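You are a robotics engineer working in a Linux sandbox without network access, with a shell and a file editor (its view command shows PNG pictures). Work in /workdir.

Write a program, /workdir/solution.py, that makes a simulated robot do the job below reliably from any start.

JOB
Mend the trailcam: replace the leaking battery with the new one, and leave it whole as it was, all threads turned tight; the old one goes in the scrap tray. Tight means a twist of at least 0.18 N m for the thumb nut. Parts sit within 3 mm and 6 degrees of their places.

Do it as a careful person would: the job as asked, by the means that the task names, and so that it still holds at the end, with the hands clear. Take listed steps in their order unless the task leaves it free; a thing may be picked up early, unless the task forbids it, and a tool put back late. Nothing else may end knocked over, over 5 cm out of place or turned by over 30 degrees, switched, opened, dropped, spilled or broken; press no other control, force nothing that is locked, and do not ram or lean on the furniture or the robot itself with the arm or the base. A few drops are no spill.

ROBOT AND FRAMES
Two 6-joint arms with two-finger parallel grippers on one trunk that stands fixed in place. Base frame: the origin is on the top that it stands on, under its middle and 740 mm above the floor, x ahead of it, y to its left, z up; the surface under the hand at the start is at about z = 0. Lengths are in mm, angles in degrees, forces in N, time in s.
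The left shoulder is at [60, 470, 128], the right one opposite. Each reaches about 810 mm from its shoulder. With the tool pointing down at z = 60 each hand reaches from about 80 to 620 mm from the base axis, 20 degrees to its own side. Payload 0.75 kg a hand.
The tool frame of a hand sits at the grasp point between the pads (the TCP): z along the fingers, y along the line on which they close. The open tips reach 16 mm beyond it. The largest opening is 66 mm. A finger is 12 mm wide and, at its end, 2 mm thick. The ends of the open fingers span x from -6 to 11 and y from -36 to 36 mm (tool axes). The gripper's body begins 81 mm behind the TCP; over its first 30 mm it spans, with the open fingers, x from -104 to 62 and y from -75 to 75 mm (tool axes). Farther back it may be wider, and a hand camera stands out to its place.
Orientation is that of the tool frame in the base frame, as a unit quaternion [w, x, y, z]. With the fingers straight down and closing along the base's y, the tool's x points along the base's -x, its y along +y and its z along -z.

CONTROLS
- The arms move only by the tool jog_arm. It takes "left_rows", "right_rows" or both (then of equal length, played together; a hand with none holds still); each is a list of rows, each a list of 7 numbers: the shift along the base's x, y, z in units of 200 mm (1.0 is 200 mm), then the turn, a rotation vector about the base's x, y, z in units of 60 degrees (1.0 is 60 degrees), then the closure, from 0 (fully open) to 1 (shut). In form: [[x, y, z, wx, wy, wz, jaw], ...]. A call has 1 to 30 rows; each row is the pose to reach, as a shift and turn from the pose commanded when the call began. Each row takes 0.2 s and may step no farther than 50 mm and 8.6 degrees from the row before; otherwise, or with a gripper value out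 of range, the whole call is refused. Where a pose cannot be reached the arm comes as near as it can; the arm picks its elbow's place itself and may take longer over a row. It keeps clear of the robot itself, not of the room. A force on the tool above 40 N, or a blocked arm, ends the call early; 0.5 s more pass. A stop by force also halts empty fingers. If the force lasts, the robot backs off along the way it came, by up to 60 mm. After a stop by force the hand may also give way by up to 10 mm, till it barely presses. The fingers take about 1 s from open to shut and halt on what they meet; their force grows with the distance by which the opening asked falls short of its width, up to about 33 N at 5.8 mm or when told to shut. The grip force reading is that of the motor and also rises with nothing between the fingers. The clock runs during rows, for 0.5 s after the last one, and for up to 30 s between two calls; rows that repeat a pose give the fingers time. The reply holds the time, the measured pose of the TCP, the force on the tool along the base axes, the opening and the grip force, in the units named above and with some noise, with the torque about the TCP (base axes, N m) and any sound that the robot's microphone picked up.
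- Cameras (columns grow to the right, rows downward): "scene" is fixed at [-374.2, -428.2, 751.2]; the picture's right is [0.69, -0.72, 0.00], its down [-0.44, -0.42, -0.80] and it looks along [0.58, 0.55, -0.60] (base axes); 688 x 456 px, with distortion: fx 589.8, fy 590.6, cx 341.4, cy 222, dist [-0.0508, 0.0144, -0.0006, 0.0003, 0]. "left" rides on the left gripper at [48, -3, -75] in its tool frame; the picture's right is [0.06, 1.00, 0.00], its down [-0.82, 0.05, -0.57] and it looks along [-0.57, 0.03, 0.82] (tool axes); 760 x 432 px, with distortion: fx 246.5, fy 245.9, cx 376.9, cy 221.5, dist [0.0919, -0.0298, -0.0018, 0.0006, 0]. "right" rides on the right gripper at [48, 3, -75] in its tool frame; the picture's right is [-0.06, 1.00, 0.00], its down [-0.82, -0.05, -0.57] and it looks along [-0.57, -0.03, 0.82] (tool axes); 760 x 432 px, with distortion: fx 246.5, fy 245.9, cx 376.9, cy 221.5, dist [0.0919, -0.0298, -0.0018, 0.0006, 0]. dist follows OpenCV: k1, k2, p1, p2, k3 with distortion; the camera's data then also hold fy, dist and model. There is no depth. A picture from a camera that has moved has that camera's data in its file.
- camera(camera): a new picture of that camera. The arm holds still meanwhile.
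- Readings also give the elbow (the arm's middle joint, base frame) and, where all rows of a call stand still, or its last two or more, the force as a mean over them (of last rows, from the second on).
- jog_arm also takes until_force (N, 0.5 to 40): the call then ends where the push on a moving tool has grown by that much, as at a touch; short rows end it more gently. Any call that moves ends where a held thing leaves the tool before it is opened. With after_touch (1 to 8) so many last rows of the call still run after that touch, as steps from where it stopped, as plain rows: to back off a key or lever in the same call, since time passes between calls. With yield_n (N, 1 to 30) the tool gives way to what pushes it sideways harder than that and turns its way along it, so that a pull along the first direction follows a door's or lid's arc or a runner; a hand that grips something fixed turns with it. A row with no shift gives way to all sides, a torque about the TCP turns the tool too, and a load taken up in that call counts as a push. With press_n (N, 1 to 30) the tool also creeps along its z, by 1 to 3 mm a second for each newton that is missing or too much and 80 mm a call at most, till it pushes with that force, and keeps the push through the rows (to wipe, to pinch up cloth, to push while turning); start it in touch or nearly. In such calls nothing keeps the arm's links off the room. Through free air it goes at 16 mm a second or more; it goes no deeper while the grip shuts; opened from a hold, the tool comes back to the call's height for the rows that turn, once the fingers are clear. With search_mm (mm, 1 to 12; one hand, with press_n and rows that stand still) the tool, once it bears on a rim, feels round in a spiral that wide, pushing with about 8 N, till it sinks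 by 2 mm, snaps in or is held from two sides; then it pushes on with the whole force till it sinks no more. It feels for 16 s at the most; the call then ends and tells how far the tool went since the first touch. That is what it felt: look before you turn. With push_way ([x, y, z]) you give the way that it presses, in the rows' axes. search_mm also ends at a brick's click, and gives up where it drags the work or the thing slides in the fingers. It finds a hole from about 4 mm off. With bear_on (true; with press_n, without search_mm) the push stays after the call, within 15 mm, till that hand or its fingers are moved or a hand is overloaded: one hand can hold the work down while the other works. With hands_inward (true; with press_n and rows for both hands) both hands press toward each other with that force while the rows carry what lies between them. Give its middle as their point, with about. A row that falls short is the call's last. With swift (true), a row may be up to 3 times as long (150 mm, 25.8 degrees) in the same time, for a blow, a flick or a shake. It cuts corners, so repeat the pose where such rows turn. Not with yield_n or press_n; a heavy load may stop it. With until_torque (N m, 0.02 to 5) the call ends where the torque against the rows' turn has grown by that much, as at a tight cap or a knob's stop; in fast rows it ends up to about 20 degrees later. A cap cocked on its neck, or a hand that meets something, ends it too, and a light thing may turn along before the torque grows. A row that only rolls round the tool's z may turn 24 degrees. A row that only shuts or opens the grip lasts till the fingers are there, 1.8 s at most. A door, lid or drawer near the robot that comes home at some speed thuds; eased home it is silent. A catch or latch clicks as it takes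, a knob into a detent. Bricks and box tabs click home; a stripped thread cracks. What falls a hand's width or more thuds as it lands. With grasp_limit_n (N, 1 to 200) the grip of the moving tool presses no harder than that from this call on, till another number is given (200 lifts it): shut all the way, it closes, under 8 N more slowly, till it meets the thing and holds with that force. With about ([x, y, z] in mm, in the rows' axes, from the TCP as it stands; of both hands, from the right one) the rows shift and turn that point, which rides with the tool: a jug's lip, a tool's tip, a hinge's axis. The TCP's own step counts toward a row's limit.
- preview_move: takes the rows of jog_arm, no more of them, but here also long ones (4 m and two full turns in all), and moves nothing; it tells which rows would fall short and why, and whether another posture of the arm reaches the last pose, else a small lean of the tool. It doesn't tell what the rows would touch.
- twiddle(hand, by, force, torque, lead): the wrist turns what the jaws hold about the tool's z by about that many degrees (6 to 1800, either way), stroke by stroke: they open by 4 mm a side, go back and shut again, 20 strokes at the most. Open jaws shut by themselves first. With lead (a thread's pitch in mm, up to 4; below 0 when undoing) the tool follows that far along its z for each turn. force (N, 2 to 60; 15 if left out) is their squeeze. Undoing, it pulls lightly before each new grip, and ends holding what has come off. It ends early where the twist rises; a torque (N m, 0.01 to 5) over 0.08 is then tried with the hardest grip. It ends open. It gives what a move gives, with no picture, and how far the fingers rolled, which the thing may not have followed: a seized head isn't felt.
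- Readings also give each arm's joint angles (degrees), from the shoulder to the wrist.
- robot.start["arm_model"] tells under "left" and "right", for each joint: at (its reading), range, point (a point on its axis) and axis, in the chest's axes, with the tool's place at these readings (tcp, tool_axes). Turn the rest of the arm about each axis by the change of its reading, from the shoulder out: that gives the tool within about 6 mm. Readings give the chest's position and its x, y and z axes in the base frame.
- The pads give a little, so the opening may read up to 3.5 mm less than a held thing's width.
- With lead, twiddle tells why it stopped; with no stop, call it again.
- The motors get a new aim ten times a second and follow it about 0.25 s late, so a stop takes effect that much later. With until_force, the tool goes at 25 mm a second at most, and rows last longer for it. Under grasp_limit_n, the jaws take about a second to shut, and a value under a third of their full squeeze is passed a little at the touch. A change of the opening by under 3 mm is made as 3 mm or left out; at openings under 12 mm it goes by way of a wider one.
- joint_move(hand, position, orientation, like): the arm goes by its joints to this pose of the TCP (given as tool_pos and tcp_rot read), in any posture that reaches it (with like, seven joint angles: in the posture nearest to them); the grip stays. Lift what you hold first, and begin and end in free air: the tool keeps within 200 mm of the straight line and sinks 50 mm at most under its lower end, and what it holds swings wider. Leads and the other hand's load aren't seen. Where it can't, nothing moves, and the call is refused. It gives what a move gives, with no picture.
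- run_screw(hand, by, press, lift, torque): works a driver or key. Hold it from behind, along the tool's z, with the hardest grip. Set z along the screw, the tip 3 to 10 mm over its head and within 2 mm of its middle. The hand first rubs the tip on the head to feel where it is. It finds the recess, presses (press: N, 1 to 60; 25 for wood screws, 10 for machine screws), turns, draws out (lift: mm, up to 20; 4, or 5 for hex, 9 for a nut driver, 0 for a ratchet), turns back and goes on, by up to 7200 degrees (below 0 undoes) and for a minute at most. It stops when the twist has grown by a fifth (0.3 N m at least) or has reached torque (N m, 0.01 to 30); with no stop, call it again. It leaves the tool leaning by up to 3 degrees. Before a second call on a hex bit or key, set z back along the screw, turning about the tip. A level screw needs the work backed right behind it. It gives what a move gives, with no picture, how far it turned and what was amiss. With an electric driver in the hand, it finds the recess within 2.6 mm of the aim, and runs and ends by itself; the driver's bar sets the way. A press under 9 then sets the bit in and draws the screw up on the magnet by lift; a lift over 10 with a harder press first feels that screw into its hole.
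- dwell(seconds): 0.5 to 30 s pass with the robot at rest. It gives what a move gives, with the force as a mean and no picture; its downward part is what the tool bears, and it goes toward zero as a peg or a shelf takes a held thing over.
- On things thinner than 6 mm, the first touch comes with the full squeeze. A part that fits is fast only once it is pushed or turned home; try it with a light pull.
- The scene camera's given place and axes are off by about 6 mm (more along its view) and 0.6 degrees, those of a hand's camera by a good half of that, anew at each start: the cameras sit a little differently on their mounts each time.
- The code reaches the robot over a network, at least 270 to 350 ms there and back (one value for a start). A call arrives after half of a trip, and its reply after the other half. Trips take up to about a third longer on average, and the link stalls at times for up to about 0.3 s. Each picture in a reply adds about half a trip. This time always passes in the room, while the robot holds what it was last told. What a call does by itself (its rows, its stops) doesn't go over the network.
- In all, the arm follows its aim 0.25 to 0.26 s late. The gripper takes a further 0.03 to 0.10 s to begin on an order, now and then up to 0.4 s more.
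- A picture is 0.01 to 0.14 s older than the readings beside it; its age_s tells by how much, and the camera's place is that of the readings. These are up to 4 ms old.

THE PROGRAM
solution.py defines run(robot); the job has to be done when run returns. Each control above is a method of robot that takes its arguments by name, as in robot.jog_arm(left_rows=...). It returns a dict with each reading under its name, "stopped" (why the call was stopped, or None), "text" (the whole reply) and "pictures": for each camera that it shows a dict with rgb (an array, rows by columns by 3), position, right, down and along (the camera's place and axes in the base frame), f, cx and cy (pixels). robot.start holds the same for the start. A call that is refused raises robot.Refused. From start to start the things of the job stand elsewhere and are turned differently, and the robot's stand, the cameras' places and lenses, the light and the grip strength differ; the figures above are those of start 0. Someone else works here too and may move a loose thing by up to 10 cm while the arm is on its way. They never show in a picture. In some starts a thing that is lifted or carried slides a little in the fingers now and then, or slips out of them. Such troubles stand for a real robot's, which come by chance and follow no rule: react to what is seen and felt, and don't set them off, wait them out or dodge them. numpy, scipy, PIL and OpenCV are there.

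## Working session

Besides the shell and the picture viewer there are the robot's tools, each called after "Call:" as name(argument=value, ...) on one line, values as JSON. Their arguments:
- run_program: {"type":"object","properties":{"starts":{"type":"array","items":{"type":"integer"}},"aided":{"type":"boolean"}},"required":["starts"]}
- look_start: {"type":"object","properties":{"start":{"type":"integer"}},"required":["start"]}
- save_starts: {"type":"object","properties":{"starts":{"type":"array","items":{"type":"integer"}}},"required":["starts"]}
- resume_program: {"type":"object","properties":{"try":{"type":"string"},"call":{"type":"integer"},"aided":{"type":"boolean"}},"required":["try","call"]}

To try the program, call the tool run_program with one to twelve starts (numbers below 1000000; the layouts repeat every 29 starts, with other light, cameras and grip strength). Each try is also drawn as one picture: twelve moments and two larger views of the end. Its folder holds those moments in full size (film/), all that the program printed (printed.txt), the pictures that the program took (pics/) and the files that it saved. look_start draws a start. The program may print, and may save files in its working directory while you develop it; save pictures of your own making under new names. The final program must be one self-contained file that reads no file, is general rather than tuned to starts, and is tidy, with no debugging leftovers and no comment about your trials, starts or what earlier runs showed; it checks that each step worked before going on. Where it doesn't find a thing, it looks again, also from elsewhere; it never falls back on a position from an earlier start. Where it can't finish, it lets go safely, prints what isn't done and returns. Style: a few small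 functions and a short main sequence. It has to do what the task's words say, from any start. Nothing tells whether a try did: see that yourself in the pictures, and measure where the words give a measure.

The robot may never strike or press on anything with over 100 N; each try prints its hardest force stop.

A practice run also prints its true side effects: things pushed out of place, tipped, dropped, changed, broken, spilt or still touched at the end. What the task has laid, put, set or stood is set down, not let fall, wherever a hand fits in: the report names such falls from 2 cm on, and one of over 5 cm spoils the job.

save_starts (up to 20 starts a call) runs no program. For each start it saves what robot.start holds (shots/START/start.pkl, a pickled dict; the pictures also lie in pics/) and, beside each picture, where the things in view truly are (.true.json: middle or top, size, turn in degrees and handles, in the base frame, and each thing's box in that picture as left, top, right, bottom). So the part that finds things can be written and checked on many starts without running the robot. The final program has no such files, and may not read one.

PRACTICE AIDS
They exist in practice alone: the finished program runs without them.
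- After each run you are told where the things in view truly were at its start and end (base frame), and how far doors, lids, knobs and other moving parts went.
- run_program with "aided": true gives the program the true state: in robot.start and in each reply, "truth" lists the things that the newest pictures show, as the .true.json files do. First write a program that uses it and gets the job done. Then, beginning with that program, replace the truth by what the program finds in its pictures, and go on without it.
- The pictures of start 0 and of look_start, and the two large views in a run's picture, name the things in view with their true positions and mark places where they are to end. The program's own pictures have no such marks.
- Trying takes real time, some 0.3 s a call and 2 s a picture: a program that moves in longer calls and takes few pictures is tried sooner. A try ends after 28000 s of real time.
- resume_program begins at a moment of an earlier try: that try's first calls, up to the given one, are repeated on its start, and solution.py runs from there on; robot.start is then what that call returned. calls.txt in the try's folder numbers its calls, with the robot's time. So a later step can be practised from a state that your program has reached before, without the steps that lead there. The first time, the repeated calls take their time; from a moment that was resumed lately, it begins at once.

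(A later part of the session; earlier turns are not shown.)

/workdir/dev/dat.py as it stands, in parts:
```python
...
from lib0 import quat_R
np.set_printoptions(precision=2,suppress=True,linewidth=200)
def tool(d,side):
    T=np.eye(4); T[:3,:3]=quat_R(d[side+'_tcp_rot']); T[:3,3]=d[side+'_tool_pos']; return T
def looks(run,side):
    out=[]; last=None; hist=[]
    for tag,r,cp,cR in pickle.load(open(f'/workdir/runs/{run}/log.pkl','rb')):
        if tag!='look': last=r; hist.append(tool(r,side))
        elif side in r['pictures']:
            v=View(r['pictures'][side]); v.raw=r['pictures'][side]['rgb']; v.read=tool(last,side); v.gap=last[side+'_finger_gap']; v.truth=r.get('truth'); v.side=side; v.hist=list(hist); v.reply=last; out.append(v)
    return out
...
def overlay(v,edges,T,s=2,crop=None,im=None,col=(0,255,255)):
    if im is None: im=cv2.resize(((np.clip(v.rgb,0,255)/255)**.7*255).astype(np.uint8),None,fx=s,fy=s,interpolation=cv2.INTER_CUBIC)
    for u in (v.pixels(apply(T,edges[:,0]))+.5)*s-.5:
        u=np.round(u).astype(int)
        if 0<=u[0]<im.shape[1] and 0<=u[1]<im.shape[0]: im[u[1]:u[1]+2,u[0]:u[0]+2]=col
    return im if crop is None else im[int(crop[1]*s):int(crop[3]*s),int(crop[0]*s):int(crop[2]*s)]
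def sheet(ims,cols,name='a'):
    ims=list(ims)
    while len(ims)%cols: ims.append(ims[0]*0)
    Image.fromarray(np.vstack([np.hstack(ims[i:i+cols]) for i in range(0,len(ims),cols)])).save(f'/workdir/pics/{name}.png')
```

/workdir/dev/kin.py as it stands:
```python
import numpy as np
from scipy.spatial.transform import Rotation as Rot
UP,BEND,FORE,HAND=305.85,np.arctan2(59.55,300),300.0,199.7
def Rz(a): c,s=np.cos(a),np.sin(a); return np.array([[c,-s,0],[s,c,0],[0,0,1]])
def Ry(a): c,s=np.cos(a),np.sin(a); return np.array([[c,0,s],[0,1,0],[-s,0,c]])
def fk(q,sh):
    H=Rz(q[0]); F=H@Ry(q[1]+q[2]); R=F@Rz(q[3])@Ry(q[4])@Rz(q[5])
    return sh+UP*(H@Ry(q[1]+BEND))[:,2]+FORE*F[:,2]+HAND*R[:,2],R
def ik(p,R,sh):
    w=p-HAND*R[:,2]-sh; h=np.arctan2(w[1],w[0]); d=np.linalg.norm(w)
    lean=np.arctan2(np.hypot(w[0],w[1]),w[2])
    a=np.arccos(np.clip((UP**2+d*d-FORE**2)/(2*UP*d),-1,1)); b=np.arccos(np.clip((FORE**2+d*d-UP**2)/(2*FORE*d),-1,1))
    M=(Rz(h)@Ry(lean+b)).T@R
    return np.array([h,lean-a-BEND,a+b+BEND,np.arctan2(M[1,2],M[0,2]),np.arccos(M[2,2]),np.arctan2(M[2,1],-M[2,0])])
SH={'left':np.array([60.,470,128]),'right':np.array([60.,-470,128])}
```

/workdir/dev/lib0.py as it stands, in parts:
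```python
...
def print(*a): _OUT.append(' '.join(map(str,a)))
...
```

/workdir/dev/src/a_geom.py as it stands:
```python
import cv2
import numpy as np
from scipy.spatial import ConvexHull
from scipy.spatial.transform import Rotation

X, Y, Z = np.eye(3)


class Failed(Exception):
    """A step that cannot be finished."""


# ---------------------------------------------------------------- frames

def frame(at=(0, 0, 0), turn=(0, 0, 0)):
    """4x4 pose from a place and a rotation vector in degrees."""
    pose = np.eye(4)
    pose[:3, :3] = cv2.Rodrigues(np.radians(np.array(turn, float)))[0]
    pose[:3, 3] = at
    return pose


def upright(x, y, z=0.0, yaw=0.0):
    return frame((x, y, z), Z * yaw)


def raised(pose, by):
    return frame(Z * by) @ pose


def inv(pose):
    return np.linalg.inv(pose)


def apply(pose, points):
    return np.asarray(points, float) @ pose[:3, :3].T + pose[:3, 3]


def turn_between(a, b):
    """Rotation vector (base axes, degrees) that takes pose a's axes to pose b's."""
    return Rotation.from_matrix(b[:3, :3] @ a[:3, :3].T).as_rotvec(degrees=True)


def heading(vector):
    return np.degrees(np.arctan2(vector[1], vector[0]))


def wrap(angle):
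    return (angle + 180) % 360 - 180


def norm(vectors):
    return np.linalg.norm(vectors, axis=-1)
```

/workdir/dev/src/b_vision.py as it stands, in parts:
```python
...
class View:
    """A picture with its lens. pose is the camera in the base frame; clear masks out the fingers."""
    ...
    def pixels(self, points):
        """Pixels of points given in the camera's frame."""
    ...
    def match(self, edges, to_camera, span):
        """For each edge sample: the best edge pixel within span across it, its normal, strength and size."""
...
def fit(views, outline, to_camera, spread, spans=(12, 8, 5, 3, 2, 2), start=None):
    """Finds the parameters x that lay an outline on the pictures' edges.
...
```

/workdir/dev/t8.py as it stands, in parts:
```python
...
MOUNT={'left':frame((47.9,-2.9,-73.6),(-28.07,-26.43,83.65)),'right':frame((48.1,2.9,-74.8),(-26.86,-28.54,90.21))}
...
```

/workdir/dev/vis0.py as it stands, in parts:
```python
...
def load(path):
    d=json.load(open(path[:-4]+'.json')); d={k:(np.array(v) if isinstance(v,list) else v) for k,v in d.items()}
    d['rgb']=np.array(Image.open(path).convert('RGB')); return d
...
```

```bash
cd /workdir/dev && cat > t14.py <<'EOF'
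exec(open('t8.py').read().split("if __name__")[0])
import kin
def series(run,side):
    C=[];Q=[];tags=[];J=[]
    for tag,r,cp,cR in pickle.load(open(f'/workdir/runs/{run}/log.pkl','rb')):
        if tag=='look': continue
        T=tool(r,side); C.append(kin.ik(cp,cR,kin.SH[side])); Q.append(kin.ik(T[:3,3],T[:3,:3],kin.SH[side])); tags.append(tag); J.append(r[side+'_joint angles'])
    return np.degrees(C),np.degrees(Q),tags,np.array(J)
if __name__=='__main__':
  C,Q,tags,J=series('008_start2','left')
  step=360/4096
  print('phase coherence',np.abs(np.exp(2j*np.pi*Q/step).mean(0)),np.abs(np.exp(2j*np.pi*Q/(step/4)).mean(0)))
  for i in range(1,len(C)): print('%-8s'%tags[i],(C[i]-C[i-1])[:5],(Q[i]-Q[i-1])[:5],(C[i]-Q[i])[:5])
EOF
python3 t14.py
```

```text
phase coherence [0.12 0.1  0.12 0.28 0.02 0.07] [0.03 0.06 0.04 0.08 0.1  0.2 ]
hold     [0. 0. 0. 0. 0.] [ 0.01  0.04 -0.08 -0.    0.05] [-0.41 -0.17 -0.12  0.89 -0.8 ]
hold     [0. 0. 0. 0. 0.] [-0.02 -0.03  0.01  0.03 -0.1 ] [-0.39 -0.15 -0.13  0.86 -0.7 ]
hold     [0. 0. 0. 0. 0.] [-0.01  0.02 -0.05 -0.    0.02] [-0.39 -0.17 -0.08  0.86 -0.72]
hold     [0. 0. 0. 0. 0.] [-0.    0.05 -0.1  -0.    0.05] [-0.38 -0.22  0.02  0.86 -0.77]
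hold     [0. 0. 0. 0. 0.] [ 0.04 -0.07  0.07 -0.09 -0.13] [-0.42 -0.15 -0.05  0.94 -0.64]
hold     [0. 0. 0. 0. 0.] [ 0.01  0.03 -0.06 -0.    0.03] [-0.43 -0.18  0.01  0.94 -0.67]
x.3      [ 0.04  0.03 -0.04  0.    0.01] [-0.01  0.02 -0.05  0.    0.03] [-0.38 -0.17  0.02  0.94 -0.69]
x.3      [ 0.04  0.03 -0.04  0.    0.01] [0. 0. 0. 0. 0.] [-0.33 -0.14 -0.02  0.94 -0.68]
x.3      [ 0.04  0.03 -0.04  0.    0.01] [ 0.    0.02 -0.01  0.   -0.01] [-0.3  -0.13 -0.04  0.94 -0.66]
x.3      [ 0.04  0.03 -0.04  0.    0.01] [ 0.15  0.03 -0.07  0.    0.05] [-0.4  -0.13 -0.01  0.94 -0.7 ]
x.3      [ 0.04  0.03 -0.04  0.    0.01] [ 0.01  0.03 -0.06 -0.    0.03] [-0.36 -0.13  0.01  0.94 -0.72]
x.3      [ 0.04  0.03 -0.04  0.    0.01] [ 0.01  0.04  0.01  0.   -0.05] [-0.33 -0.14 -0.04  0.94 -0.66]
x.3      [ 0.04  0.03 -0.04  0.    0.01] [ 0.01  0.04 -0.08 -0.    0.05] [-0.3  -0.14  0.01  0.94 -0.7 ]
x.3      [ 0.04  0.03 -0.04  0.    0.01] [ 0.14  0.02  0.04  0.   -0.05] [-0.39 -0.13 -0.07  0.94 -0.64]
x.3      [ 0.04  0.03 -0.04  0.    0.01] [ 0.01  0.03 -0.06 -0.    0.03] [-0.35 -0.13 -0.05  0.94 -0.66]
x.3      [ 0.04  0.03 -0.04  0.    0.01] [ 0.   -0.02  0.03  0.14 -0.09] [-0.31 -0.08 -0.11  0.79 -0.57]
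x.3      [ 0.04  0.03 -0.04  0.    0.01] [ 0.01  0.03 -0.03  0.    0.01] [-0.28 -0.07 -0.11  0.79 -0.57]
x.3      [ 0.04  0.03 -0.04  0.    0.01] [ 0.04  0.   -0.    0.    0.  ] [-0.27 -0.05 -0.15  0.79 -0.56]
x.3      [ 0.04  0.03 -0.04  0.    0.01] [ 0.01  0.03 -0.03  0.    0.01] [-0.23 -0.04 -0.15  0.79 -0.56]
x.3      [ 0.04  0.03 -0.04  0.    0.01] [ 0.03  0.03 -0.08  0.    0.05] [-0.22 -0.04 -0.11  0.79 -0.6 ]
x.3      [ 0.04  0.03 -0.04  0.    0.01] [ 0.06  0.21 -0.02  0.09 -0.05] [-0.23 -0.22 -0.13  0.7  -0.54]
x.3      [ 0.04  0.03 -0.04  0.    0.01] [ 0.1   0.05 -0.11 -0.11  0.04] [-0.29 -0.24 -0.06  0.82 -0.58]
x.3      [ 0.04  0.03 -0.04  0.    0.01] [ 0.01  0.04 -0.08 -0.    0.05] [-0.25 -0.24 -0.01  0.82 -0.62]
x.3      [ 0.04  0.03 -0.04  0.    0.01] [-0.04 -0.07  0.12  0.14 -0.14] [-0.17 -0.15 -0.16  0.68 -0.48]
x.3      [ 0.04  0.03 -0.04  0.    0.01] [ 0.01  0.04 -0.08 -0.    0.05] [-0.13 -0.15 -0.12  0.68 -0.52]
x.3      [ 0.04  0.03 -0.04  0.    0.01] [ 0.06 -0.09  0.1  -0.09 -0.16] [-0.15 -0.03 -0.26  0.76 -0.36]
x3       [ 0.41  0.32 -0.39  0.    0.07] [ 0.53  0.32 -0.3  -0.05  0.22] [-0.27 -0.03 -0.35  0.81 -0.5 ]
x3       [ 0.41  0.33 -0.4   0.    0.07] [ 0.23  0.24 -0.21  0.   -0.02] [-0.1   0.06 -0.53  0.81 -0.41]
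x3       [ 0.4   0.33 -0.41  0.    0.07] [ 0.5   0.36 -0.48  0.06 -0.1 ] [-0.19  0.03 -0.46  0.75 -0.24]
x3       [ 0.4   0.33 -0.41  0.    0.08] [ 0.38  0.35 -0.38  0.    0.03] [-0.17  0.01 -0.49  0.74 -0.19]
x3       [ 0.4   0.34 -0.42  0.    0.08] [ 0.42  0.42 -0.46  0.    0.05] [-0.19 -0.07 -0.45  0.74 -0.16]
x3       [ 0.39  0.34 -0.43  0.    0.08] [ 0.36  0.36 -0.53  0.    0.17] [-0.16 -0.08 -0.35  0.74 -0.24]
x3       [ 0.39  0.35 -0.44  0.    0.09] [ 0.38  0.32 -0.4   0.    0.09] [-0.15 -0.06 -0.39  0.73 -0.24]
x3       [ 0.39  0.35 -0.45  0.    0.09] [ 0.36  0.31 -0.41  0.    0.1 ] [-0.12 -0.01 -0.43  0.73 -0.25]
x3       [ 0.38  0.36 -0.45  0.    0.09] [ 0.4   0.44 -0.69  0.    0.26] [-0.14 -0.09 -0.19  0.72 -0.42]
x3       [ 0.38  0.36 -0.46  0.    0.1 ] [ 0.36  0.37 -0.51 -0.02  0.26] [-0.11 -0.1  -0.14  0.74 -0.58]
x-3slow  [-0.38 -0.36  0.46  0.   -0.1 ] [-0.04  0.05 -0.1  -0.    0.05] [-0.45 -0.51  0.43  0.74 -0.73]
x-3slow  [-0.38 -0.36  0.45  0.   -0.09] [-0.37  0.    0.02 -0.   -0.02] [-0.47 -0.87  0.86  0.74 -0.8 ]
x-3slow  [-0.39 -0.35  0.45  0.   -0.09] [-0.47 -0.03  0.6   0.03 -0.1 ] [-0.39 -1.19  0.71  0.72 -0.79]
x-3slow  [-0.39 -0.35  0.44  0.   -0.09] [-0.31 -0.08  0.32 -0.05 -0.02] [-0.46 -1.46  0.82  0.77 -0.86]
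x-3slow  [-0.39 -0.34  0.43  0.   -0.08] [-0.36 -0.42  0.59 -0.01 -0.18] [-0.5  -1.39  0.66  0.77 -0.76]
x-3slow  [-0.4  -0.34  0.42  0.   -0.08] [-0.32 -0.19  0.26 -0.01 -0.07] [-0.58 -1.54  0.82  0.78 -0.77]
x-3slow  [-0.4  -0.33  0.41  0.   -0.08] [-0.48 -0.54  0.48  0.03 -0.17] [-0.5  -1.33  0.75  0.75 -0.68]
x-3slow  [-0.4  -0.33  0.41  0.   -0.07] [-0.39 -0.21  0.43 -0.06  0.  ] [-0.51 -1.45  0.73  0.81 -0.76]
x-3slow  [-0.41 -0.33  0.4   0.   -0.07] [-0.47 -0.47  0.5   0.13 -0.13] [-0.46 -1.31  0.63  0.68 -0.7 ]
x-3slow  [-0.41 -0.32  0.39  0.   -0.07] [-0.42 -0.25  0.33 -0.01 -0.08] [-0.45 -1.38  0.69  0.69 -0.69]
z-3      [ 0.   -0.15  0.77  0.   -0.62] [ 0.01 -0.31  0.93  0.   -0.62] [-0.46 -1.21  0.52  0.68 -0.69]
z-3      [ 0.   -0.14  0.76  0.   -0.62] [ 0.   -0.09  0.64  0.   -0.55] [-0.47 -1.26  0.64  0.68 -0.76]
z-3      [ 0.   -0.13  0.74  0.   -0.61] [-0.01 -0.14  0.75  0.   -0.62] [-0.45 -1.25  0.63  0.68 -0.75]
z-3      [ 0.   -0.12  0.73  0.   -0.61] [ 0.12 -0.07  0.7  -0.14 -0.53] [-0.57 -1.3   0.67  0.82 -0.83]
z-3      [ 0.   -0.12  0.72  0.   -0.61] [-0.13 -0.18  0.84  0.14 -0.75] [-0.44 -1.24  0.56  0.68 -0.69]
z-3      [ 0.   -0.11  0.72  0.   -0.6 ] [-0.15 -0.07  0.6  -0.   -0.54] [-0.29 -1.29  0.67  0.68 -0.76]
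z-3      [ 0.   -0.1   0.71  0.   -0.6 ] [ 0.1  -0.15  0.71 -0.14 -0.47] [-0.39 -1.24  0.67  0.82 -0.89]
z-3      [ 0.  -0.1  0.7  0.  -0.6] [-0.08 -0.15  0.76  0.14 -0.7 ] [-0.32 -1.19  0.6   0.68 -0.79]
z-3      [ 0.   -0.09  0.69  0.   -0.6 ] [-0.02 -0.17  0.65  0.   -0.48] [-0.3  -1.1   0.64  0.68 -0.91]
z-3      [ 0.   -0.08  0.68  0.   -0.59] [ 0.04 -0.01  0.65  0.   -0.64] [-0.34 -1.18  0.66  0.67 -0.86]
z-.3     [ 0.   -0.01  0.07  0.   -0.06] [ 0.04 -0.06  0.28 -0.09 -0.36] [-0.37 -1.12  0.45  0.76 -0.56]
z-.3     [ 0.   -0.01  0.07  0.   -0.06] [-0.01 -0.03  0.03 -0.   -0.01] [-0.37 -1.1   0.48  0.76 -0.62]
z-.3     [ 0.   -0.01  0.07  0.   -0.06] [ 0.   -0.    0.02  0.   -0.02] [-0.37 -1.11  0.53  0.76 -0.66]
z-.3     [ 0.   -0.01  0.07  0.   -0.06] [ 0.   -0.04  0.05  0.   -0.01] [-0.37 -1.07  0.54  0.76 -0.71]
z-.3     [ 0.   -0.01  0.07  0.   -0.06] [-0.02  0.04 -0.05  0.03 -0.1 ] [-0.35 -1.12  0.66  0.73 -0.66]
z-.3     [ 0.   -0.01  0.07  0.   -0.06] [ 0.   -0.05  0.14 -0.   -0.09] [-0.36 -1.07  0.58  0.74 -0.63]
z-.3     [ 0.   -0.01  0.07  0.   -0.06] [ 0.01 -0.02  0.02  0.   -0.  ] [-0.37 -1.06  0.63  0.74 -0.69]
z-.3     [ 0.   -0.01  0.07  0.   -0.06] [-0.02 -0.07  0.1  -0.   -0.03] [-0.34 -1.01  0.59  0.74 -0.71]
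z-.3     [ 0.   -0.01  0.07  0.   -0.06] [-0.01  0.01  0.05 -0.   -0.06] [-0.33 -1.02  0.61  0.74 -0.72]
z-.3     [ 0.   -0.01  0.07  0.   -0.06] [ 0.01 -0.01  0.16  0.   -0.16] [-0.35 -1.02  0.52  0.74 -0.62]
z-.3     [ 0.   -0.01  0.07  0.   -0.06] [-0.04  0.02  0.07  0.09  0.04] [-0.31 -1.05  0.51  0.65 -0.72]
z-.3     [ 0.   -0.01  0.07  0.   -0.06] [ 0.01 -0.02  0.04  0.   -0.02] [-0.32 -1.04  0.54  0.65 -0.76]
z-.3     [ 0.   -0.01  0.07  0.   -0.06] [ 0.04 -0.05  0.08 -0.09 -0.17] [-0.37 -0.99  0.52  0.74 -0.65]
z-.3     [ 0.   -0.01  0.07  0.   -0.06] [ 0.01 -0.02  0.02  0.   -0.  ] [-0.37 -0.99  0.57  0.74 -0.71]
z-.3     [ 0.   -0.01  0.07  0.   -0.06] [-0.02 -0.05  0.17  0.03 -0.23] [-0.36 -0.95  0.47  0.71 -0.53]
z-3slow  [ 0.   -0.07  0.66  0.   -0.59] [ 0.04  0.01  0.4  -0.02 -0.29] [-0.4  -1.02  0.73  0.73 -0.83]
z-3slow  [ 0.   -0.06  0.65  0.   -0.59] [ 0.02 -0.06  0.97 -0.02 -0.8 ] [-0.42 -1.03  0.41  0.76 -0.62]
z-3slow  [ 0.   -0.06  0.64  0.   -0.59] [-0.01 -0.06  0.71  0.   -0.65] [-0.4  -1.02  0.34  0.76 -0.56]
z-3slow  [ 0.   -0.05  0.63  0.   -0.58] [-0.06  0.08  0.36  0.11 -0.42] [-0.35 -1.15  0.61  0.65 -0.72]
z-3slow  [ 0.   -0.04  0.63  0.   -0.58] [-0.03 -0.07  0.73 -0.03 -0.55] [-0.32 -1.12  0.5   0.67 -0.75]
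z-3slow  [ 0.   -0.04  0.62  0.   -0.58] [ 0.04 -0.14  0.76  0.   -0.62] [-0.36 -1.02  0.36  0.67 -0.71]
z-3slow  [ 0.   -0.03  0.61  0.   -0.58] [ 0.05 -0.04  0.47 -0.08 -0.56] [-0.41 -1.01  0.5   0.75 -0.73]
z-3slow  [ 0.   -0.03  0.6   0.   -0.58] [-0.04  0.01  0.6   0.09 -0.47] [-0.37 -1.05  0.5   0.67 -0.83]
z3hold   [ 0.    0.03 -0.6   0.    0.58] [ 0.01 -0.02 -0.02  0.    0.04] [-0.38 -1.01 -0.08  0.67 -0.29]
z3hold   [ 0.    0.03 -0.61  0.    0.58] [-0.03 -0.09 -0.16 -0.05  0.47] [-0.35 -0.88 -0.54  0.72 -0.18]
z3hold   [ 0.    0.04 -0.62  0.    0.58] [-0.04 -0.06 -0.7   0.05  0.53] [-0.31 -0.79 -0.46  0.67 -0.13]
z3hold   [ 0.    0.04 -0.63  0.    0.58] [ 0.01  0.05 -0.78 -0.03  0.85] [-0.32 -0.79 -0.3   0.7  -0.39]
z3hold   [ 0.    0.05 -0.63  0.    0.58] [ 0.04 -0.14 -0.53 -0.06  0.42] [-0.37 -0.6  -0.41  0.76 -0.23]
z3hold   [ 0.    0.06 -0.64  0.    0.59] [-0.03  0.03 -0.94  0.02  0.8 ] [-0.33 -0.58 -0.11  0.73 -0.44]
z3hold   [ 0.    0.06 -0.65  0.    0.59] [-0.02  0.08 -0.5   0.09  0.56] [-0.31 -0.6  -0.26  0.65 -0.4 ]
z3hold   [ 0.    0.07 -0.66  0.    0.59] [ 0.04 -0.05 -0.57 -0.09  0.49] [-0.35 -0.48 -0.35  0.73 -0.3 ]
z20      [ 0.    0.62 -4.61  0.    3.99] [-0.1   0.11 -4.51  0.09  3.96] [-0.25  0.04 -0.44  0.64 -0.28]
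z20      [ 0.   -0.62  4.61  0.   -3.99] [ 0.04  0.02  3.42  0.01 -3.44] [-0.29 -0.6   0.75  0.63 -0.83]
z20      [ 0.    0.62 -4.61  0.    3.99] [-0.05  0.03 -3.21 -0.03  3.28] [-0.23 -0.01 -0.65  0.66 -0.12]
z20      [ 0.   -0.62  4.61  0.   -3.99] [-0.02 -0.08  3.58  0.01 -3.49] [-0.21 -0.55  0.37  0.66 -0.62]
z20      [ 0.    0.62 -4.61  0.    3.99] [-0.02  0.12 -3.84  0.02  3.61] [-0.2  -0.05 -0.39  0.64 -0.24]
z20      [ 0.   -0.62  4.61  0.   -3.99] [ 0.06  0.09  3.21 -0.02 -3.2 ] [-0.26 -0.76  1.    0.66 -1.03]
z20      [ 0.    0.62 -4.61  0.    3.99] [-0.05 -0.04 -3.3  -0.01  3.34] [-0.21 -0.1  -0.31  0.67 -0.38]
z20      [ 0.   -0.62  4.61  0.   -3.99] [ 0.03 -0.01  3.43  0.01 -3.42] [-0.24 -0.72  0.87  0.66 -0.94]
```

```bash
cd /workdir/dev && cat > t15.py <<'EOF'
exec(open('t14.py').read().split("if __name__=='__main__':\n  C")[0])
def jac(q,sh):
    p,R=kin.fk(q,sh); J=np.zeros((6,6))
    for i in range(6):
        p1,R1=kin.fk(q+np.eye(6)[i]*1e-5,sh); J[:3,i]=(p1-p)/1e-5/1000; J[3:,i]=Rotation.from_matrix(R1@R.T).as_rotvec()/1e-5
    return J
for run,side in(('008_start2','left'),('007_start0','right'),('007_start2','left'),('007_start5','left'),('007_start13','left'),('008_start4','left')):
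    C,Q,tags,J=series(run,side)
    Wr=np.array([r[side+'_contact_force']+r[side+'_ft_torque'] for t,r,_,_ in pickle.load(open(f'/workdir/runs/{run}/log.pkl','rb')) if t!='look'])
    tau=np.array([-jac(np.radians(q),kin.SH[side]).T@w for q,w in zip(Q,Wr)]); E=wrap(C-Q); q=np.radians(Q)
    print(run,tags[:3],len(E))
    for j in range(6):
        A=[tau[:,j],np.ones(len(E))]
        if j==1: A+=[np.sin(q[:,1]+kin.BEND),np.sin(q[:,1]+q[:,2])]; A.pop(1)
        if j==2: A+=[np.sin(q[:,1]+q[:,2])]; A.pop(1)
        A=np.array(A).T; c=np.linalg.lstsq(A,E[:,j],rcond=None)[0]
        print('  ',j,np.round(c,3),'res %.3f'%(E[:,j]-A@c).std(),'tau80 %.2f'%np.percentile(abs(tau[:,j]),70),'mean %.2f'%tau[:,j].mean())
r=[r for t,r,_,_ in pickle.load(open(f'/workdir/runs/008_start4/log.pkl','rb')) if t=='look'][0]
print({k:v for k,v in r['pictures']['left'].items() if k!='rgb'})
EOF
sed -i 's/precision=2/precision=3/' dat.py; python3 t15.py; grep -E "^roll" ../runs/008_start4/out.txt | head -6 | cut -c1-200
```

```text
008_start2 ['go', 'hold', 'hold'] 96
   0 [ 0.219 -0.338] res 0.091 tau80 0.23 mean 0.02
   1 [-0.462 -1.463 -0.471] res 0.397 tau80 0.78 mean -0.27
   2 [0.13  0.174] res 0.171 tau80 3.54 mean 0.14
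   3 [-0.005  0.756] res 0.087 tau80 0.13 mean 0.02
   4 [-0.057 -0.598] res 0.172 tau80 2.03 mean 0.17
   5 [ 2.894 -0.062] res 0.142 tau80 0.03 mean -0.00
007_start0 ['start', 'jm', 'big'] 80
   0 [0.128 0.063] res 0.163 tau80 0.26 mean 0.01
   1 [-0.288 -0.117 -0.922] res 0.560 tau80 0.95 mean -0.17
   2 [ 0.122 -0.343] res 0.190 tau80 3.54 mean 0.46
   3 [ 0.692 -0.056] res 0.217 tau80 0.14 mean -0.00
   4 [-0.05  -0.074] res 0.234 tau80 2.54 mean 0.33
   5 [2.66  0.103] res 0.215 tau80 0.04 mean 0.00
007_start2 ['start', 'jm', 'big'] 80
   0 [ 0.177 -0.12 ] res 0.152 tau80 0.24 mean -0.02
   1 [-0.349 -0.612 -0.748] res 0.478 tau80 1.11 mean -0.25
   2 [ 0.123 -0.38 ] res 0.289 tau80 3.96 mean 0.20
   3 [0.363 0.04 ] res 0.152 tau80 0.16 mean 0.00
   4 [-0.038 -0.046] res 0.268 tau80 2.61 mean 0.25
   5 [ 4.464 -0.057] res 0.222 tau80 0.03 mean -0.00
007_start5 ['start', 'jm', 'big'] 80
   0 [ 0.29  -0.106] res 0.188 tau80 0.25 mean 0.02
   1 [-0.271 -0.918 -0.608] res 0.531 tau80 0.67 mean -0.16
   2 [ 0.117 -0.386] res 0.233 tau80 3.19 mean 0.28
   3 [0.391 0.027] res 0.190 tau80 0.16 mean 0.02
   4 [-0.036 -0.039] res 0.246 tau80 2.17 mean 0.28
   5 [ 3.054 -0.031] res 0.203 tau80 0.03 mean -0.00
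007_start13 ['start', 'jm', 'big'] 80
   0 [ 0.357 -0.049] res 0.187 tau80 0.27 mean -0.06
   1 [-0.216 -0.752 -0.604] res 0.542 tau80 0.73 mean -0.21
   2 [ 0.128 -0.395] res 0.220 tau80 3.32 mean 0.19
   3 [0.287 0.019] res 0.181 tau80 0.15 mean -0.03
   4 [-0.034 -0.064] res 0.228 tau80 2.16 mean 0.19
   5 [ 4.611 -0.028] res 0.232 tau80 0.04 mean 0.01
008_start4 ['go', 'settle', 'settle'] 153
   0 [ 0.274 -0.126] res 0.286 tau80 0.28 mean -0.04
   1 [ 0.196 -1.384  0.26 ] res 0.631 tau80 1.43 mean 0.09
   2 [ 0.019 -0.014] res 0.710 tau80 3.07 mean -1.06
   3 [1.486 0.292] res 0.512 tau80 0.16 mean -0.02
   4 [ 0.225 -0.482] res 0.720 tau80 1.96 mean -0.91
   5 [-2.263 -0.259] res 0.463 tau80 0.04 mean 0.00
{'position': array([239.3, 175.4, 301.7]), 'right': array([ 0.998,  0.06 , -0.01 ]), 'down': array([ 0.056, -0.823,  0.566]), 'along': array([ 0.025, -0.565, -0.825]), 'f': 246.5, 'cx': 376.9, 'cy': 221.5, 'fy': 245.9, 'dist': array([ 0.092, -0.03 , -0.002,  0.001,  0.   ]), 'model': 'radial', 'age_s': 0.118}
roll j7=-150 t=16.2 p=[240.7 132.  183.8] dp=[-1.7  2.9 -2. ] dR=[1.4 1.  0.4] F=[-4.6, 9.4, -5.2] T=[-0.29, -0.02, 0.02] gap=38.0 gf=0.1 stop=None pics=[]
roll j7=150 t=21.4 p=[241.8 131.4 184.7] dp=[-0.6  2.3 -2.1] dR=[ 1.5  0.1 -0.7] F=[-4.2, 7.8, 0.5] T=[-0.3, -0.44, -0.03] gap=25.7 gf=32.7 stop=None pics=[]
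roll j7=-150 t=26.8 p=[241.  132.2 183.9] dp=[-1.4  3.1 -2.9] dR=[1.2 1.1 0.4] F=[-3.2, 7.3, -3.4] T=[-0.11, 0.06, 0.04] gap=38.7 gf=0.1 stop=None pics=[]
roll j7=150 t=32.1 p=[242.  131.9 185. ] dp=[-0.4  2.8 -2.8] dR=[ 1.8 -0.  -0.2] F=[-3.8, 9.3, -1.0] T=[-0.33, -0.42, -0.06] gap=25.8 gf=33.0 stop=None pics=[]
roll j7=-150 t=37.4 p=[240.4 131.4 185.1] dp=[-2.   2.3 -2.7] dR=[1.4 1.2 0.2] F=[-2.3, 5.2, -1.5] T=[0.15, 0.21, 0.01] gap=37.8 gf=0.0 stop=None pics=[]
roll j7=150 t=42.8 p=[241.9 131.2 186. ] dp=[-0.5  2.1 -2.8] dR=[ 1.5  0.  -0.4] F=[-4.8, 7.2, -7.3] T=[-0.33, -0.44, -0.03] gap=25.8 gf=32.5 stop=None pics=[]
```

```bash
cd /workdir/dev && cat > t16.py <<'EOF'
exec(open('t15.py').read().split("for run,side in")[0])
for run,side in(('008_start2','left'),('007_start0','right'),('007_start5','left'),('007_start13','left')):
    C,Q,tags,J=series(run,side)
    Wr=np.array([r[side+'_contact_force']+r[side+'_ft_torque'] for t,r,_,_ in pickle.load(open(f'/workdir/runs/{run}/log.pkl','rb')) if t!='look'])
    kin.HAND=0; tau=np.array([-jac(np.radians(q),kin.SH[side]).T@w for q,w in zip(Q,Wr)]); E=wrap(C-Q); q=np.radians(Q); kin.HAND=199.7
    print(run,tags[:3],len(E))
    for j in range(6):
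        A=[tau[:,j],np.ones(len(E))]
        if j==1: A+=[np.sin(q[:,1]+kin.BEND),np.sin(q[:,1]+q[:,2])]; A.pop(1)
        if j==2: A+=[np.sin(q[:,1]+q[:,2])]; A.pop(1)
        A=np.array(A).T[2:]; c=np.linalg.lstsq(A,E[2:,j],rcond=None)[0]
        print('  ',j,np.round(c,3),'res %.3f'%(E[2:,j]-A@c).std(),'tau80 %.2f'%np.percentile(abs(tau[:,j]),70),'mean %.2f'%tau[:,j].mean())
for run in('008_start4','006_start4'):
    side='left'; C,Q,tags,J=series(run,side); E=wrap(C-Q)
    Wr=np.array([r[side+'_contact_force']+r[side+'_ft_torque'] for t,r,_,_ in pickle.load(open(f'/workdir/runs/{run}/log.pkl','rb')) if t!='look'])
    for i in range(1,len(C)):
        if tags[i] in('down','pull') and abs(Wr[i,2])>12:
            d=Wr[i]-Wr[i-1]; print(tags[i],d,'tau',(-jac(np.radians(Q[i]),kin.SH[side]).T@d)[:5].round(2),'dE',(E[i]-E[i-1])[:5].round(2))
EOF
python3 t16.py
```

```text
008_start2 ['go', 'hold', 'hold'] 96
   0 [ 0.199 -0.336] res 0.094 tau80 0.22 mean 0.03
   1 [ 0.312 -1.991 -0.059] res 0.118 tau80 1.95 mean -0.54
   2 [0.355 0.237] res 0.157 tau80 1.30 mean -0.12
   3 [-0.849  0.765] res 0.078 tau80 0.05 mean 0.01
   4 [ 0.736 -0.531] res 0.113 tau80 0.29 mean -0.10
   5 [ 2.814 -0.065] res 0.143 tau80 0.03 mean -0.00
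007_start0 ['start', 'jm', 'big'] 80
   0 [0.246 0.059] res 0.159 tau80 0.20 mean 0.02
   1 [ 0.336 -0.496 -0.568] res 0.138 tau80 2.15 mean -0.53
   2 [ 0.415 -0.324] res 0.214 tau80 1.02 mean 0.10
   3 [ 1.632 -0.039] res 0.155 tau80 0.12 mean -0.01
   4 [ 0.79  -0.062] res 0.173 tau80 0.28 mean -0.04
   5 [2.684 0.108] res 0.216 tau80 0.04 mean 0.00
007_start5 ['start', 'jm', 'big'] 80
   0 [ 0.322 -0.109] res 0.189 tau80 0.22 mean 0.02
   1 [ 0.333 -0.944 -0.408] res 0.148 tau80 1.81 mean -0.46
   2 [ 0.36  -0.347] res 0.230 tau80 0.99 mean -0.02
   3 [1.653 0.02 ] res 0.126 tau80 0.11 mean 0.01
   4 [ 0.665 -0.038] res 0.194 tau80 0.28 mean -0.02
   5 [ 3.29  -0.035] res 0.199 tau80 0.03 mean -0.00
007_start13 ['start', 'jm', 'big'] 80
   0 [ 0.448 -0.044] res 0.180 tau80 0.25 mean -0.05
   1 [ 0.332 -0.941 -0.381] res 0.157 tau80 1.83 mean -0.42
   2 [ 0.377 -0.365] res 0.196 tau80 1.13 mean -0.02
   3 [1.131 0.021] res 0.145 tau80 0.12 mean -0.01
   4 [ 0.735 -0.046] res 0.167 tau80 0.27 mean -0.03
   5 [ 4.633 -0.03 ] res 0.233 tau80 0.04 mean 0.01
down [-1.9   2.4  17.9   0.16  0.12 -0.04] tau [ 0.13  3.95  2.35  0.03 -0.79] dE [-0.07  0.44  0.29  0.14 -0.59]
down [-2.    4.8   5.2  -0.03 -0.02 -0.03] tau [-0.17  0.78 -0.99 -0.13 -0.98] dE [ 0.08  0.66  0.11 -0.01 -0.19]
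down [-5.8   4.5  21.6   0.19  0.18  0.05] tau [ 0.18  4.32  1.59  0.16 -1.66] dE [-0.02  0.75  0.32  0.03 -0.84]
down [-1.2   0.2   2.2   0.01 -0.01 -0.06] tau [ 0.24  0.44  0.08  0.05 -0.19] dE [0.17 0.41 0.01 0.01 0.03]
down [-0.5  -0.7   1.2   0.06 -0.02 -0.06] tau [0.27 0.28 0.29 0.03 0.01] dE [ 0.12 -0.1   0.18  0.19 -0.19]
down [ 1.5  -2.5  11.1   0.39  0.39 -0.02] tau [0.21 4.89 3.4  0.12 0.03] dE [-0.03  0.52  0.19  0.11 -0.47]
pull [ -0.4    2.   -18.1    0.05   0.1   -0.01] tau [-0.22 -6.97 -5.75  0.01 -0.29] dE [ 0.03 -1.35 -0.9  -0.02  0.68]
pull [  1.2    1.5  -21.3    0.03   0.09   0.01] tau [-0.69 -8.25 -6.39 -0.22 -0.02] dE [-0.03 -1.3  -0.95  0.09  0.73]
pull [ -2.4    4.4  -20.9   -0.15   0.18   0.03] tau [-0.01 -7.72 -7.14  0.31 -0.74] dE [-0.   -1.16 -1.05  0.06  0.79]
pull [  0.4    0.6  -21.2    0.02   0.1   -0.04] tau [-0.21 -8.23 -6.24  0.01  0.09] dE [ 0.01 -1.29 -0.94 -0.03  0.68]
pull [  0.5   -1.6  -18.     0.15  -0.13   0.07] tau [ 0.05 -7.1  -4.89 -0.07  0.42] dE [-0.02 -1.16 -1.09  0.05  0.84]
pull [ -1.     1.2  -21.1    0.02  -0.19   0.06] tau [ 0.06 -7.97 -6.35 -0.04 -0.01] dE [ 0.03 -1.29 -0.95 -0.02  0.68]
pull [  0.3   -1.1  -21.4    0.03  -0.15   0.03] tau [ 0.07 -8.26 -5.86 -0.03  0.49] dE [-0.02 -1.03 -1.17  0.02  0.9 ]
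```

Call:
save_starts(starts=[29,37,38,46,47,54,57,58,60,63,66,67,70,73,76,79,82,85,87,96])

```text
shots/29: start.pkl, pics/000_scene.true.json, pics/000_right.true.json, pics/000_left.true.json
shots/37: start.pkl, pics/000_scene.true.json, pics/000_right.true.json, pics/000_left.true.json
shots/38: start.pkl, pics/000_scene.true.json, pics/000_right.true.json, pics/000_left.true.json
shots/46: start.pkl, pics/000_scene.true.json, pics/000_right.true.json, pics/000_left.true.json
shots/47: start.pkl, pics/000_scene.true.json, pics/000_right.true.json, pics/000_left.true.json
shots/54: start.pkl, pics/000_scene.true.json, pics/000_right.true.json, pics/000_left.true.json
shots/57: start.pkl, pics/000_scene.true.json, pics/000_right.true.json, pics/000_left.true.json
shots/58: start.pkl, pics/000_scene.true.json, pics/000_right.true.json, pics/000_left.true.json
shots/60: start.pkl, pics/000_scene.true.json, pics/000_right.true.json, pics/000_left.true.json
shots/63: start.pkl, pics/000_scene.true.json, pics/000_right.true.json, pics/000_left.true.json
shots/66: start.pkl, pics/000_scene.true.json, pics/000_right.true.json, pics/000_left.true.json
shots/67: start.pkl, pics/000_scene.true.json, pics/000_right.true.json, pics/000_left.true.json
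shots/70: start.pkl, pics/000_scene.true.json, pics/000_right.true.json, pics/000_left.true.json
shots/73: start.pkl, pics/000_scene.true.json, pics/000_right.true.json, pics/000_left.true.json
shots/76: start.pkl, pics/000_scene.true.json, pics/000_right.true.json, pics/000_left.true.json
shots/79: start.pkl, pics/000_scene.true.json, pics/000_right.true.json, pics/000_left.true.json
shots/82: start.pkl, pics/000_scene.true.json, pics/000_right.true.json, pics/000_left.true.json
shots/85: start.pkl, pics/000_scene.true.json, pics/000_right.true.json, pics/000_left.true.json
shots/87: start.pkl, pics/000_scene.true.json, pics/000_right.true.json, pics/000_left.true.json
shots/96: start.pkl, pics/000_scene.true.json, pics/000_right.true.json, pics/000_left.true.json
```

```bash
cd /workdir/dev && cat > t17.py <<'EOF'
exec(open('t8.py').read().split("if __name__")[0])
import json,glob,os
def chroma(rgb):
    L=np.log(cv2.GaussianBlur(rgb,(0,0),.8)+6); a=L[...,0]-L[...,1]; b=L[...,1]-L[...,2]; l=L.mean(2)
    t=(b>.3)&(a>-.05)&(a<.45)&(l>np.median(l))
    return a-np.median(a[t]),b-np.median(b[t]),l-np.median(l[t]),(np.median(a[t]),np.median(b[t]),np.median(l[t]),t.mean())
def classes(rgb):
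    a,b,l,t=chroma(rgb); im=np.full(rgb.shape,200,np.uint8)
    im[(abs(a)<.11)&(abs(b)<.25)]=(230,200,60)
    im[(a<-.11)&(b>-.5*t[1]-.1)&(l<-.3)]=(0,160,0)
    im[(a>.4)]=(255,0,0); im[(b<-.5*t[1]-.1)&(l<-.7)&(a<.2)]=0; im[(a+b<-t[0]-t[1]-.25)]=(0,0,255)
    return im,t
ims=[];T=[]
for s in sorted(map(int,os.listdir('../shots'))):
    d=pickle.load(open(f'../shots/{s}/start.pkl','rb'))
    for c in d['pictures']:
        v=View(d['pictures'][c]); im,t=classes(v.rgb); T.append(t)
        if c=='scene' and s in(9,17,38,63): ims+=[cv2.resize(x,(608,346)) for x in(d['pictures'][c]['rgb'],im)]
T=np.array(T); print(T.min(0),np.median(T,0),T.max(0))
V=looks('008_start4','left'); print(np.array([classes(v.rgb)[1] for v in V[::3]]))
for v in (V[-4],V[-2]): ims+=[cv2.resize(x,(608,346)) for x in(v.raw,classes(v.rgb)[0])]
sheet([np.hstack(ims[i:i+2]) for i in range(0,len(ims),2)],2)
Image.open('../pics/a.png').resize((1900,811)).save('../pics/a.png')
EOF
python3 t17.py
```

```text
[0.132 0.489 4.506 0.076] [0.226 0.582 4.725 0.195] [0.302 0.641 4.985 0.354]
[[0.216 0.544 4.825 0.443]
 [0.224 0.549 4.74  0.406]
 [0.215 0.552 4.733 0.419]
 [0.216 0.533 4.83  0.499]
 [0.214 0.544 4.844 0.432]
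 [0.215 0.552 4.949 0.423]
 [0.216 0.54  4.772 0.458]
 [0.217 0.543 4.614 0.458]
 [0.217 0.543 4.724 0.418]
 [0.221 0.533 4.464 0.478]
 [0.213 0.541 4.883 0.434]
 [0.216 0.554 4.905 0.423]]
```

View /workdir/pics/a.png

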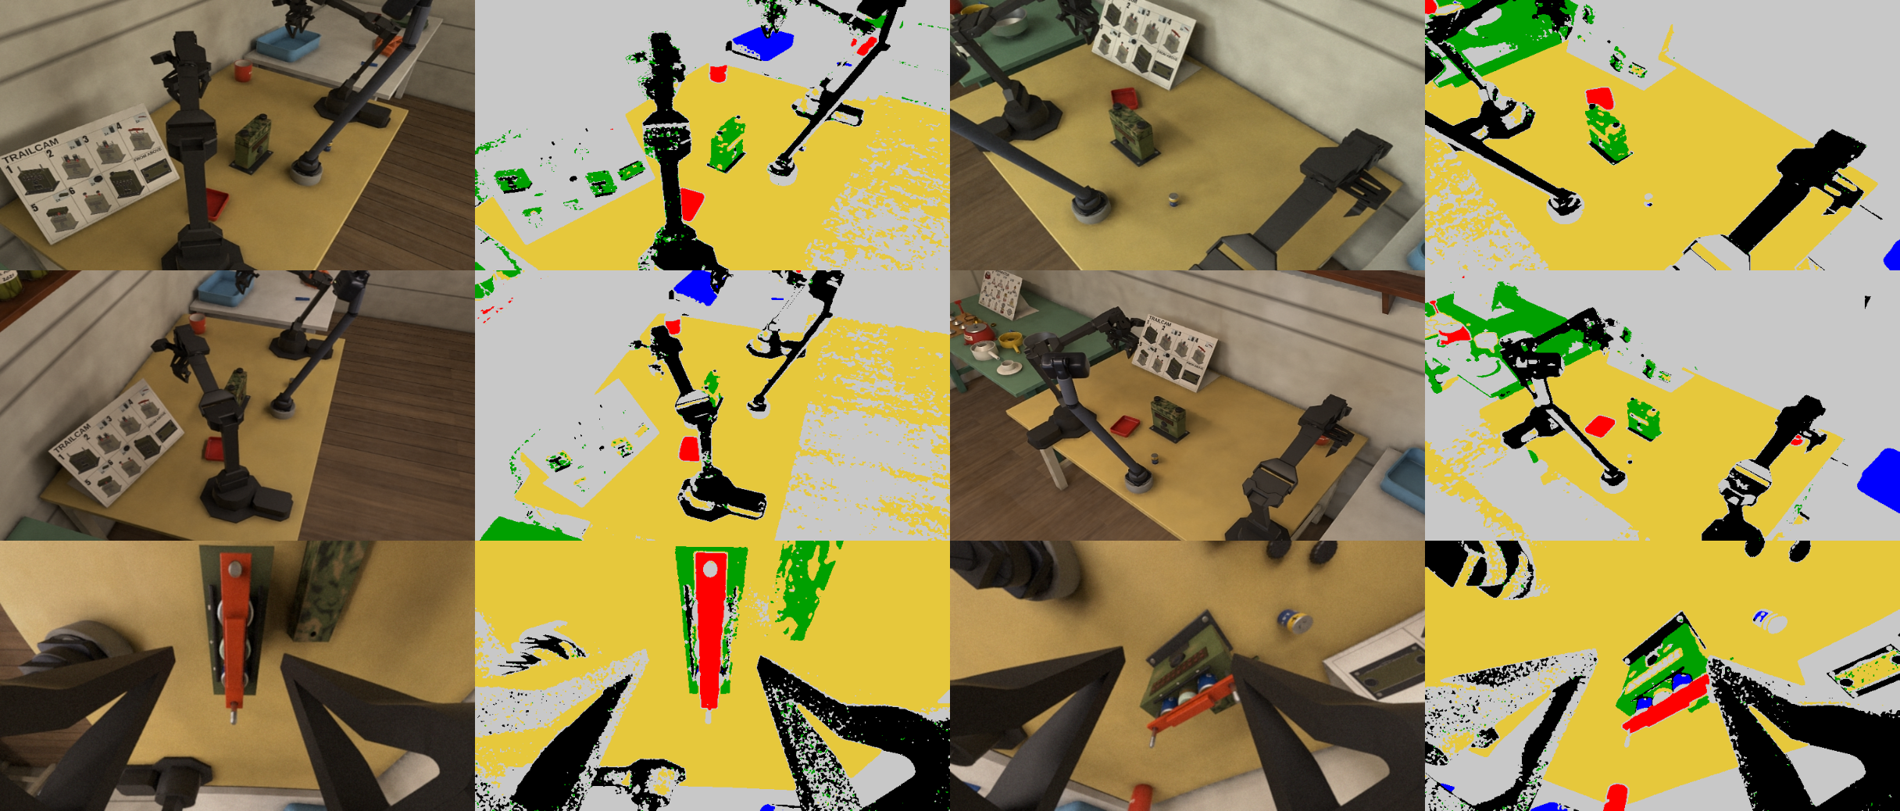

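```bash
cd /workdir/dev && cat > t18.py <<'EOF'
exec(open('t8.py').read().split("if __name__")[0])
import os
def fedges(F,gap):
    out=[]
    for s in(-1,1):
        P=(F+[0,gap/2,0])*[1,s,1]
        for a,b in zip(P,P[1:]):
            out+=[(a+(b-a)*t,(b-a)/norm(b-a),-s*Y) for t in np.linspace(.1,.9,24)]
    return np.array(out)
V=[]
for s in sorted(map(int,os.listdir('../shots'))):
    d=pickle.load(open(f'../shots/{s}/start.pkl','rb'))
    for side in MOUNT:
        v=View(d['pictures'][side]); v.key=(s,side); v.M=inv(tool(d,side))@v.pose; V.append(v)
for side in MOUNT: print(np.std([v.M[:3,3] for v in V if v.key[1]==side],0))
F=np.array([(19.3,16.1,-28.1),(8.6,0,17.5),(-0.8,-.5,17),(-14.9,2.5,-32.5)])
tc=lambda x,v: inv(frame(x[:3],x[3:])@v.M)
sp=np.array([2.5,2,3,.3,.3,.3])
for it in range(8):
    H=np.eye(12)*.5; g=np.zeros(12)
    for v in V:
        v.x,v.sc=max((fit([v],lambda v,p:fedges(F,66),tc,sp,start=st) for st in ([np.r_[a,b,0,0,0,0] for a in(-3,0,3) for b in(-3,0,3)] if it in(0,3,7) else [v.x])),key=lambda r:r[1])
        if v.sc<(.5 if it<2 else .75): continue
        e=fedges(F,66); f,ac,st,sz=v.match(e,tc(v.x,v),3)
        r=lambda F,x:((v.pixels(apply(tc(x,v),fedges(F,66)[:,0]))-f)*ac).sum(1)
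        r0=r(F,v.x); w=.3*st*sz*np.clip(1-(r0/2)**2,0,1)**2
        A=np.array([(r(F,v.x+k)-r0)/.01 for k in np.eye(6)*.01]).T; B=np.array([(r(F+k.reshape(4,3),v.x)-r0)/.01 for k in np.eye(12)*.01]).T
        A=np.vstack([A,np.diag(1/sp)]); B=np.vstack([np.c_[B,r0],np.c_[np.zeros((6,12)),v.x/sp]]); w=np.r_[w,np.ones(6)]
        Br=B-A@np.linalg.solve(A.T*w@A,A.T*w@B); H+=Br[:,:-1].T*w@Br[:,:-1]; g+=Br[:,:-1].T*w@Br[:,-1]
    xs=np.array([v.x for v in V if v.sc>.75]); print(it,len(xs),xs.mean(0),xs.std(0),np.median([v.sc for v in V]))
    if it<7: F=F-np.linalg.solve(H,g).reshape(4,3)
print(F); print(sorted((round(v.sc,2),v.key) for v in V)[:8])
for v in V:
    if v.key in((0,'right'),(2,'left'),(5,'left'),(13,'left'),(4,'left')): print(v.key,v.x,v.sc)
for side,m in(('right',[1.85,-0.7,6.1,0.02,0.14,0.09]),('left',[-0.56,4.11,0.52,-0.08,0.13,0.04]),('left',[0.95,-1.74,0.87,-0.38,0.05,0.01]),('left',[1.,3.04,4.56,0.22,0.3,0.18])):
    D=MOUNT[side]@frame(m[:3],m[3:])@inv(MOUNT[side]); print(D[:3,3],turn_between(np.eye(4),D))
W=sorted(V,key=lambda v:v.sc)
sheet([overlay(v,fedges(F,66),tc(v.x,v),1.6,(130,130,630,432)) for v in W[:3]+W[-1:]],2)
EOF
time OMP_NUM_THREADS=1 python3 t18.py
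```

```text
[0.349 0.224 0.415]
[0.457 0.486 0.2  ]
0 98 [-0.073  0.396  0.967 -0.042 -0.166  0.018] [2.792 1.864 3.338 0.149 0.083 0.174] 0.9861111111111112
1 98 [-0.015  0.366  0.175 -0.035 -0.005  0.001] [2.762 1.863 3.359 0.141 0.095 0.181] 0.9861111111111112
2 98 [-0.085  0.361  0.192 -0.033 -0.001  0.001] [2.72  1.843 3.297 0.14  0.089 0.18 ] 0.9861111111111112
3 98 [-0.116  0.379  0.256 -0.037 -0.001  0.008] [2.694 1.812 3.175 0.137 0.088 0.178] 0.9861111111111112
4 98 [-0.045  0.334  0.032 -0.028  0.    -0.005] [2.664 1.847 3.204 0.146 0.086 0.189] 0.9861111111111112
5 98 [-0.091  0.329  0.164 -0.028 -0.    -0.005] [2.619 1.833 3.151 0.146 0.085 0.189] 0.9861111111111112
6 98 [-0.089  0.325  0.161 -0.028 -0.    -0.005] [2.579 1.821 3.102 0.146 0.084 0.188] 0.9861111111111112
7 98 [-0.129  0.36   0.287 -0.035 -0.002  0.009] [2.531 1.762 2.984 0.135 0.083 0.178] 0.9861111111111112
[[ 20.37   12.309 -29.698]
 [ 13.458  -3.988   6.105]
 [  4.822  -4.367   5.207]
 [ -8.728  -0.862 -34.871]]
[(np.float64(0.85), (76, 'right')), (np.float64(0.86), (57, 'left')), (np.float64(0.88), (58, 'left')), (np.float64(0.88), (87, 'left')), (np.float64(0.89), (19, 'left')), (np.float64(0.89), (29, 'left')), (np.float64(0.9), (0, 'left')), (np.float64(0.9), (47, 'left'))]
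(0, 'right') [-2.51   1.895  3.966 -0.118 -0.008  0.224] 1.0
(2, 'left') [-3.247  0.889 -0.546  0.069 -0.006 -0.208] 0.9791666666666666
(4, 'left') [-0.462  4.356  3.962 -0.055  0.134 -0.264] 0.9375
(5, 'left') [-0.065  1.412  2.194 -0.058 -0.112 -0.046] 1.0
(13, 'left') [-4.058  2.219  2.12   0.067  0.039 -0.334] 0.9166666666666666
[-3.028  1.894  5.41 ] [-0.167  0.01  -0.007]
[-3.78  -0.134 -2.004] [-0.134 -0.072 -0.042]
[0.497 1.    1.392] [-0.069 -0.377 -0.02 ]
[-4.729  1.755  2.166] [-0.335  0.24  -0.025]
real	0m59.272s
user	0m58.898s
sys	0m0.368s
```

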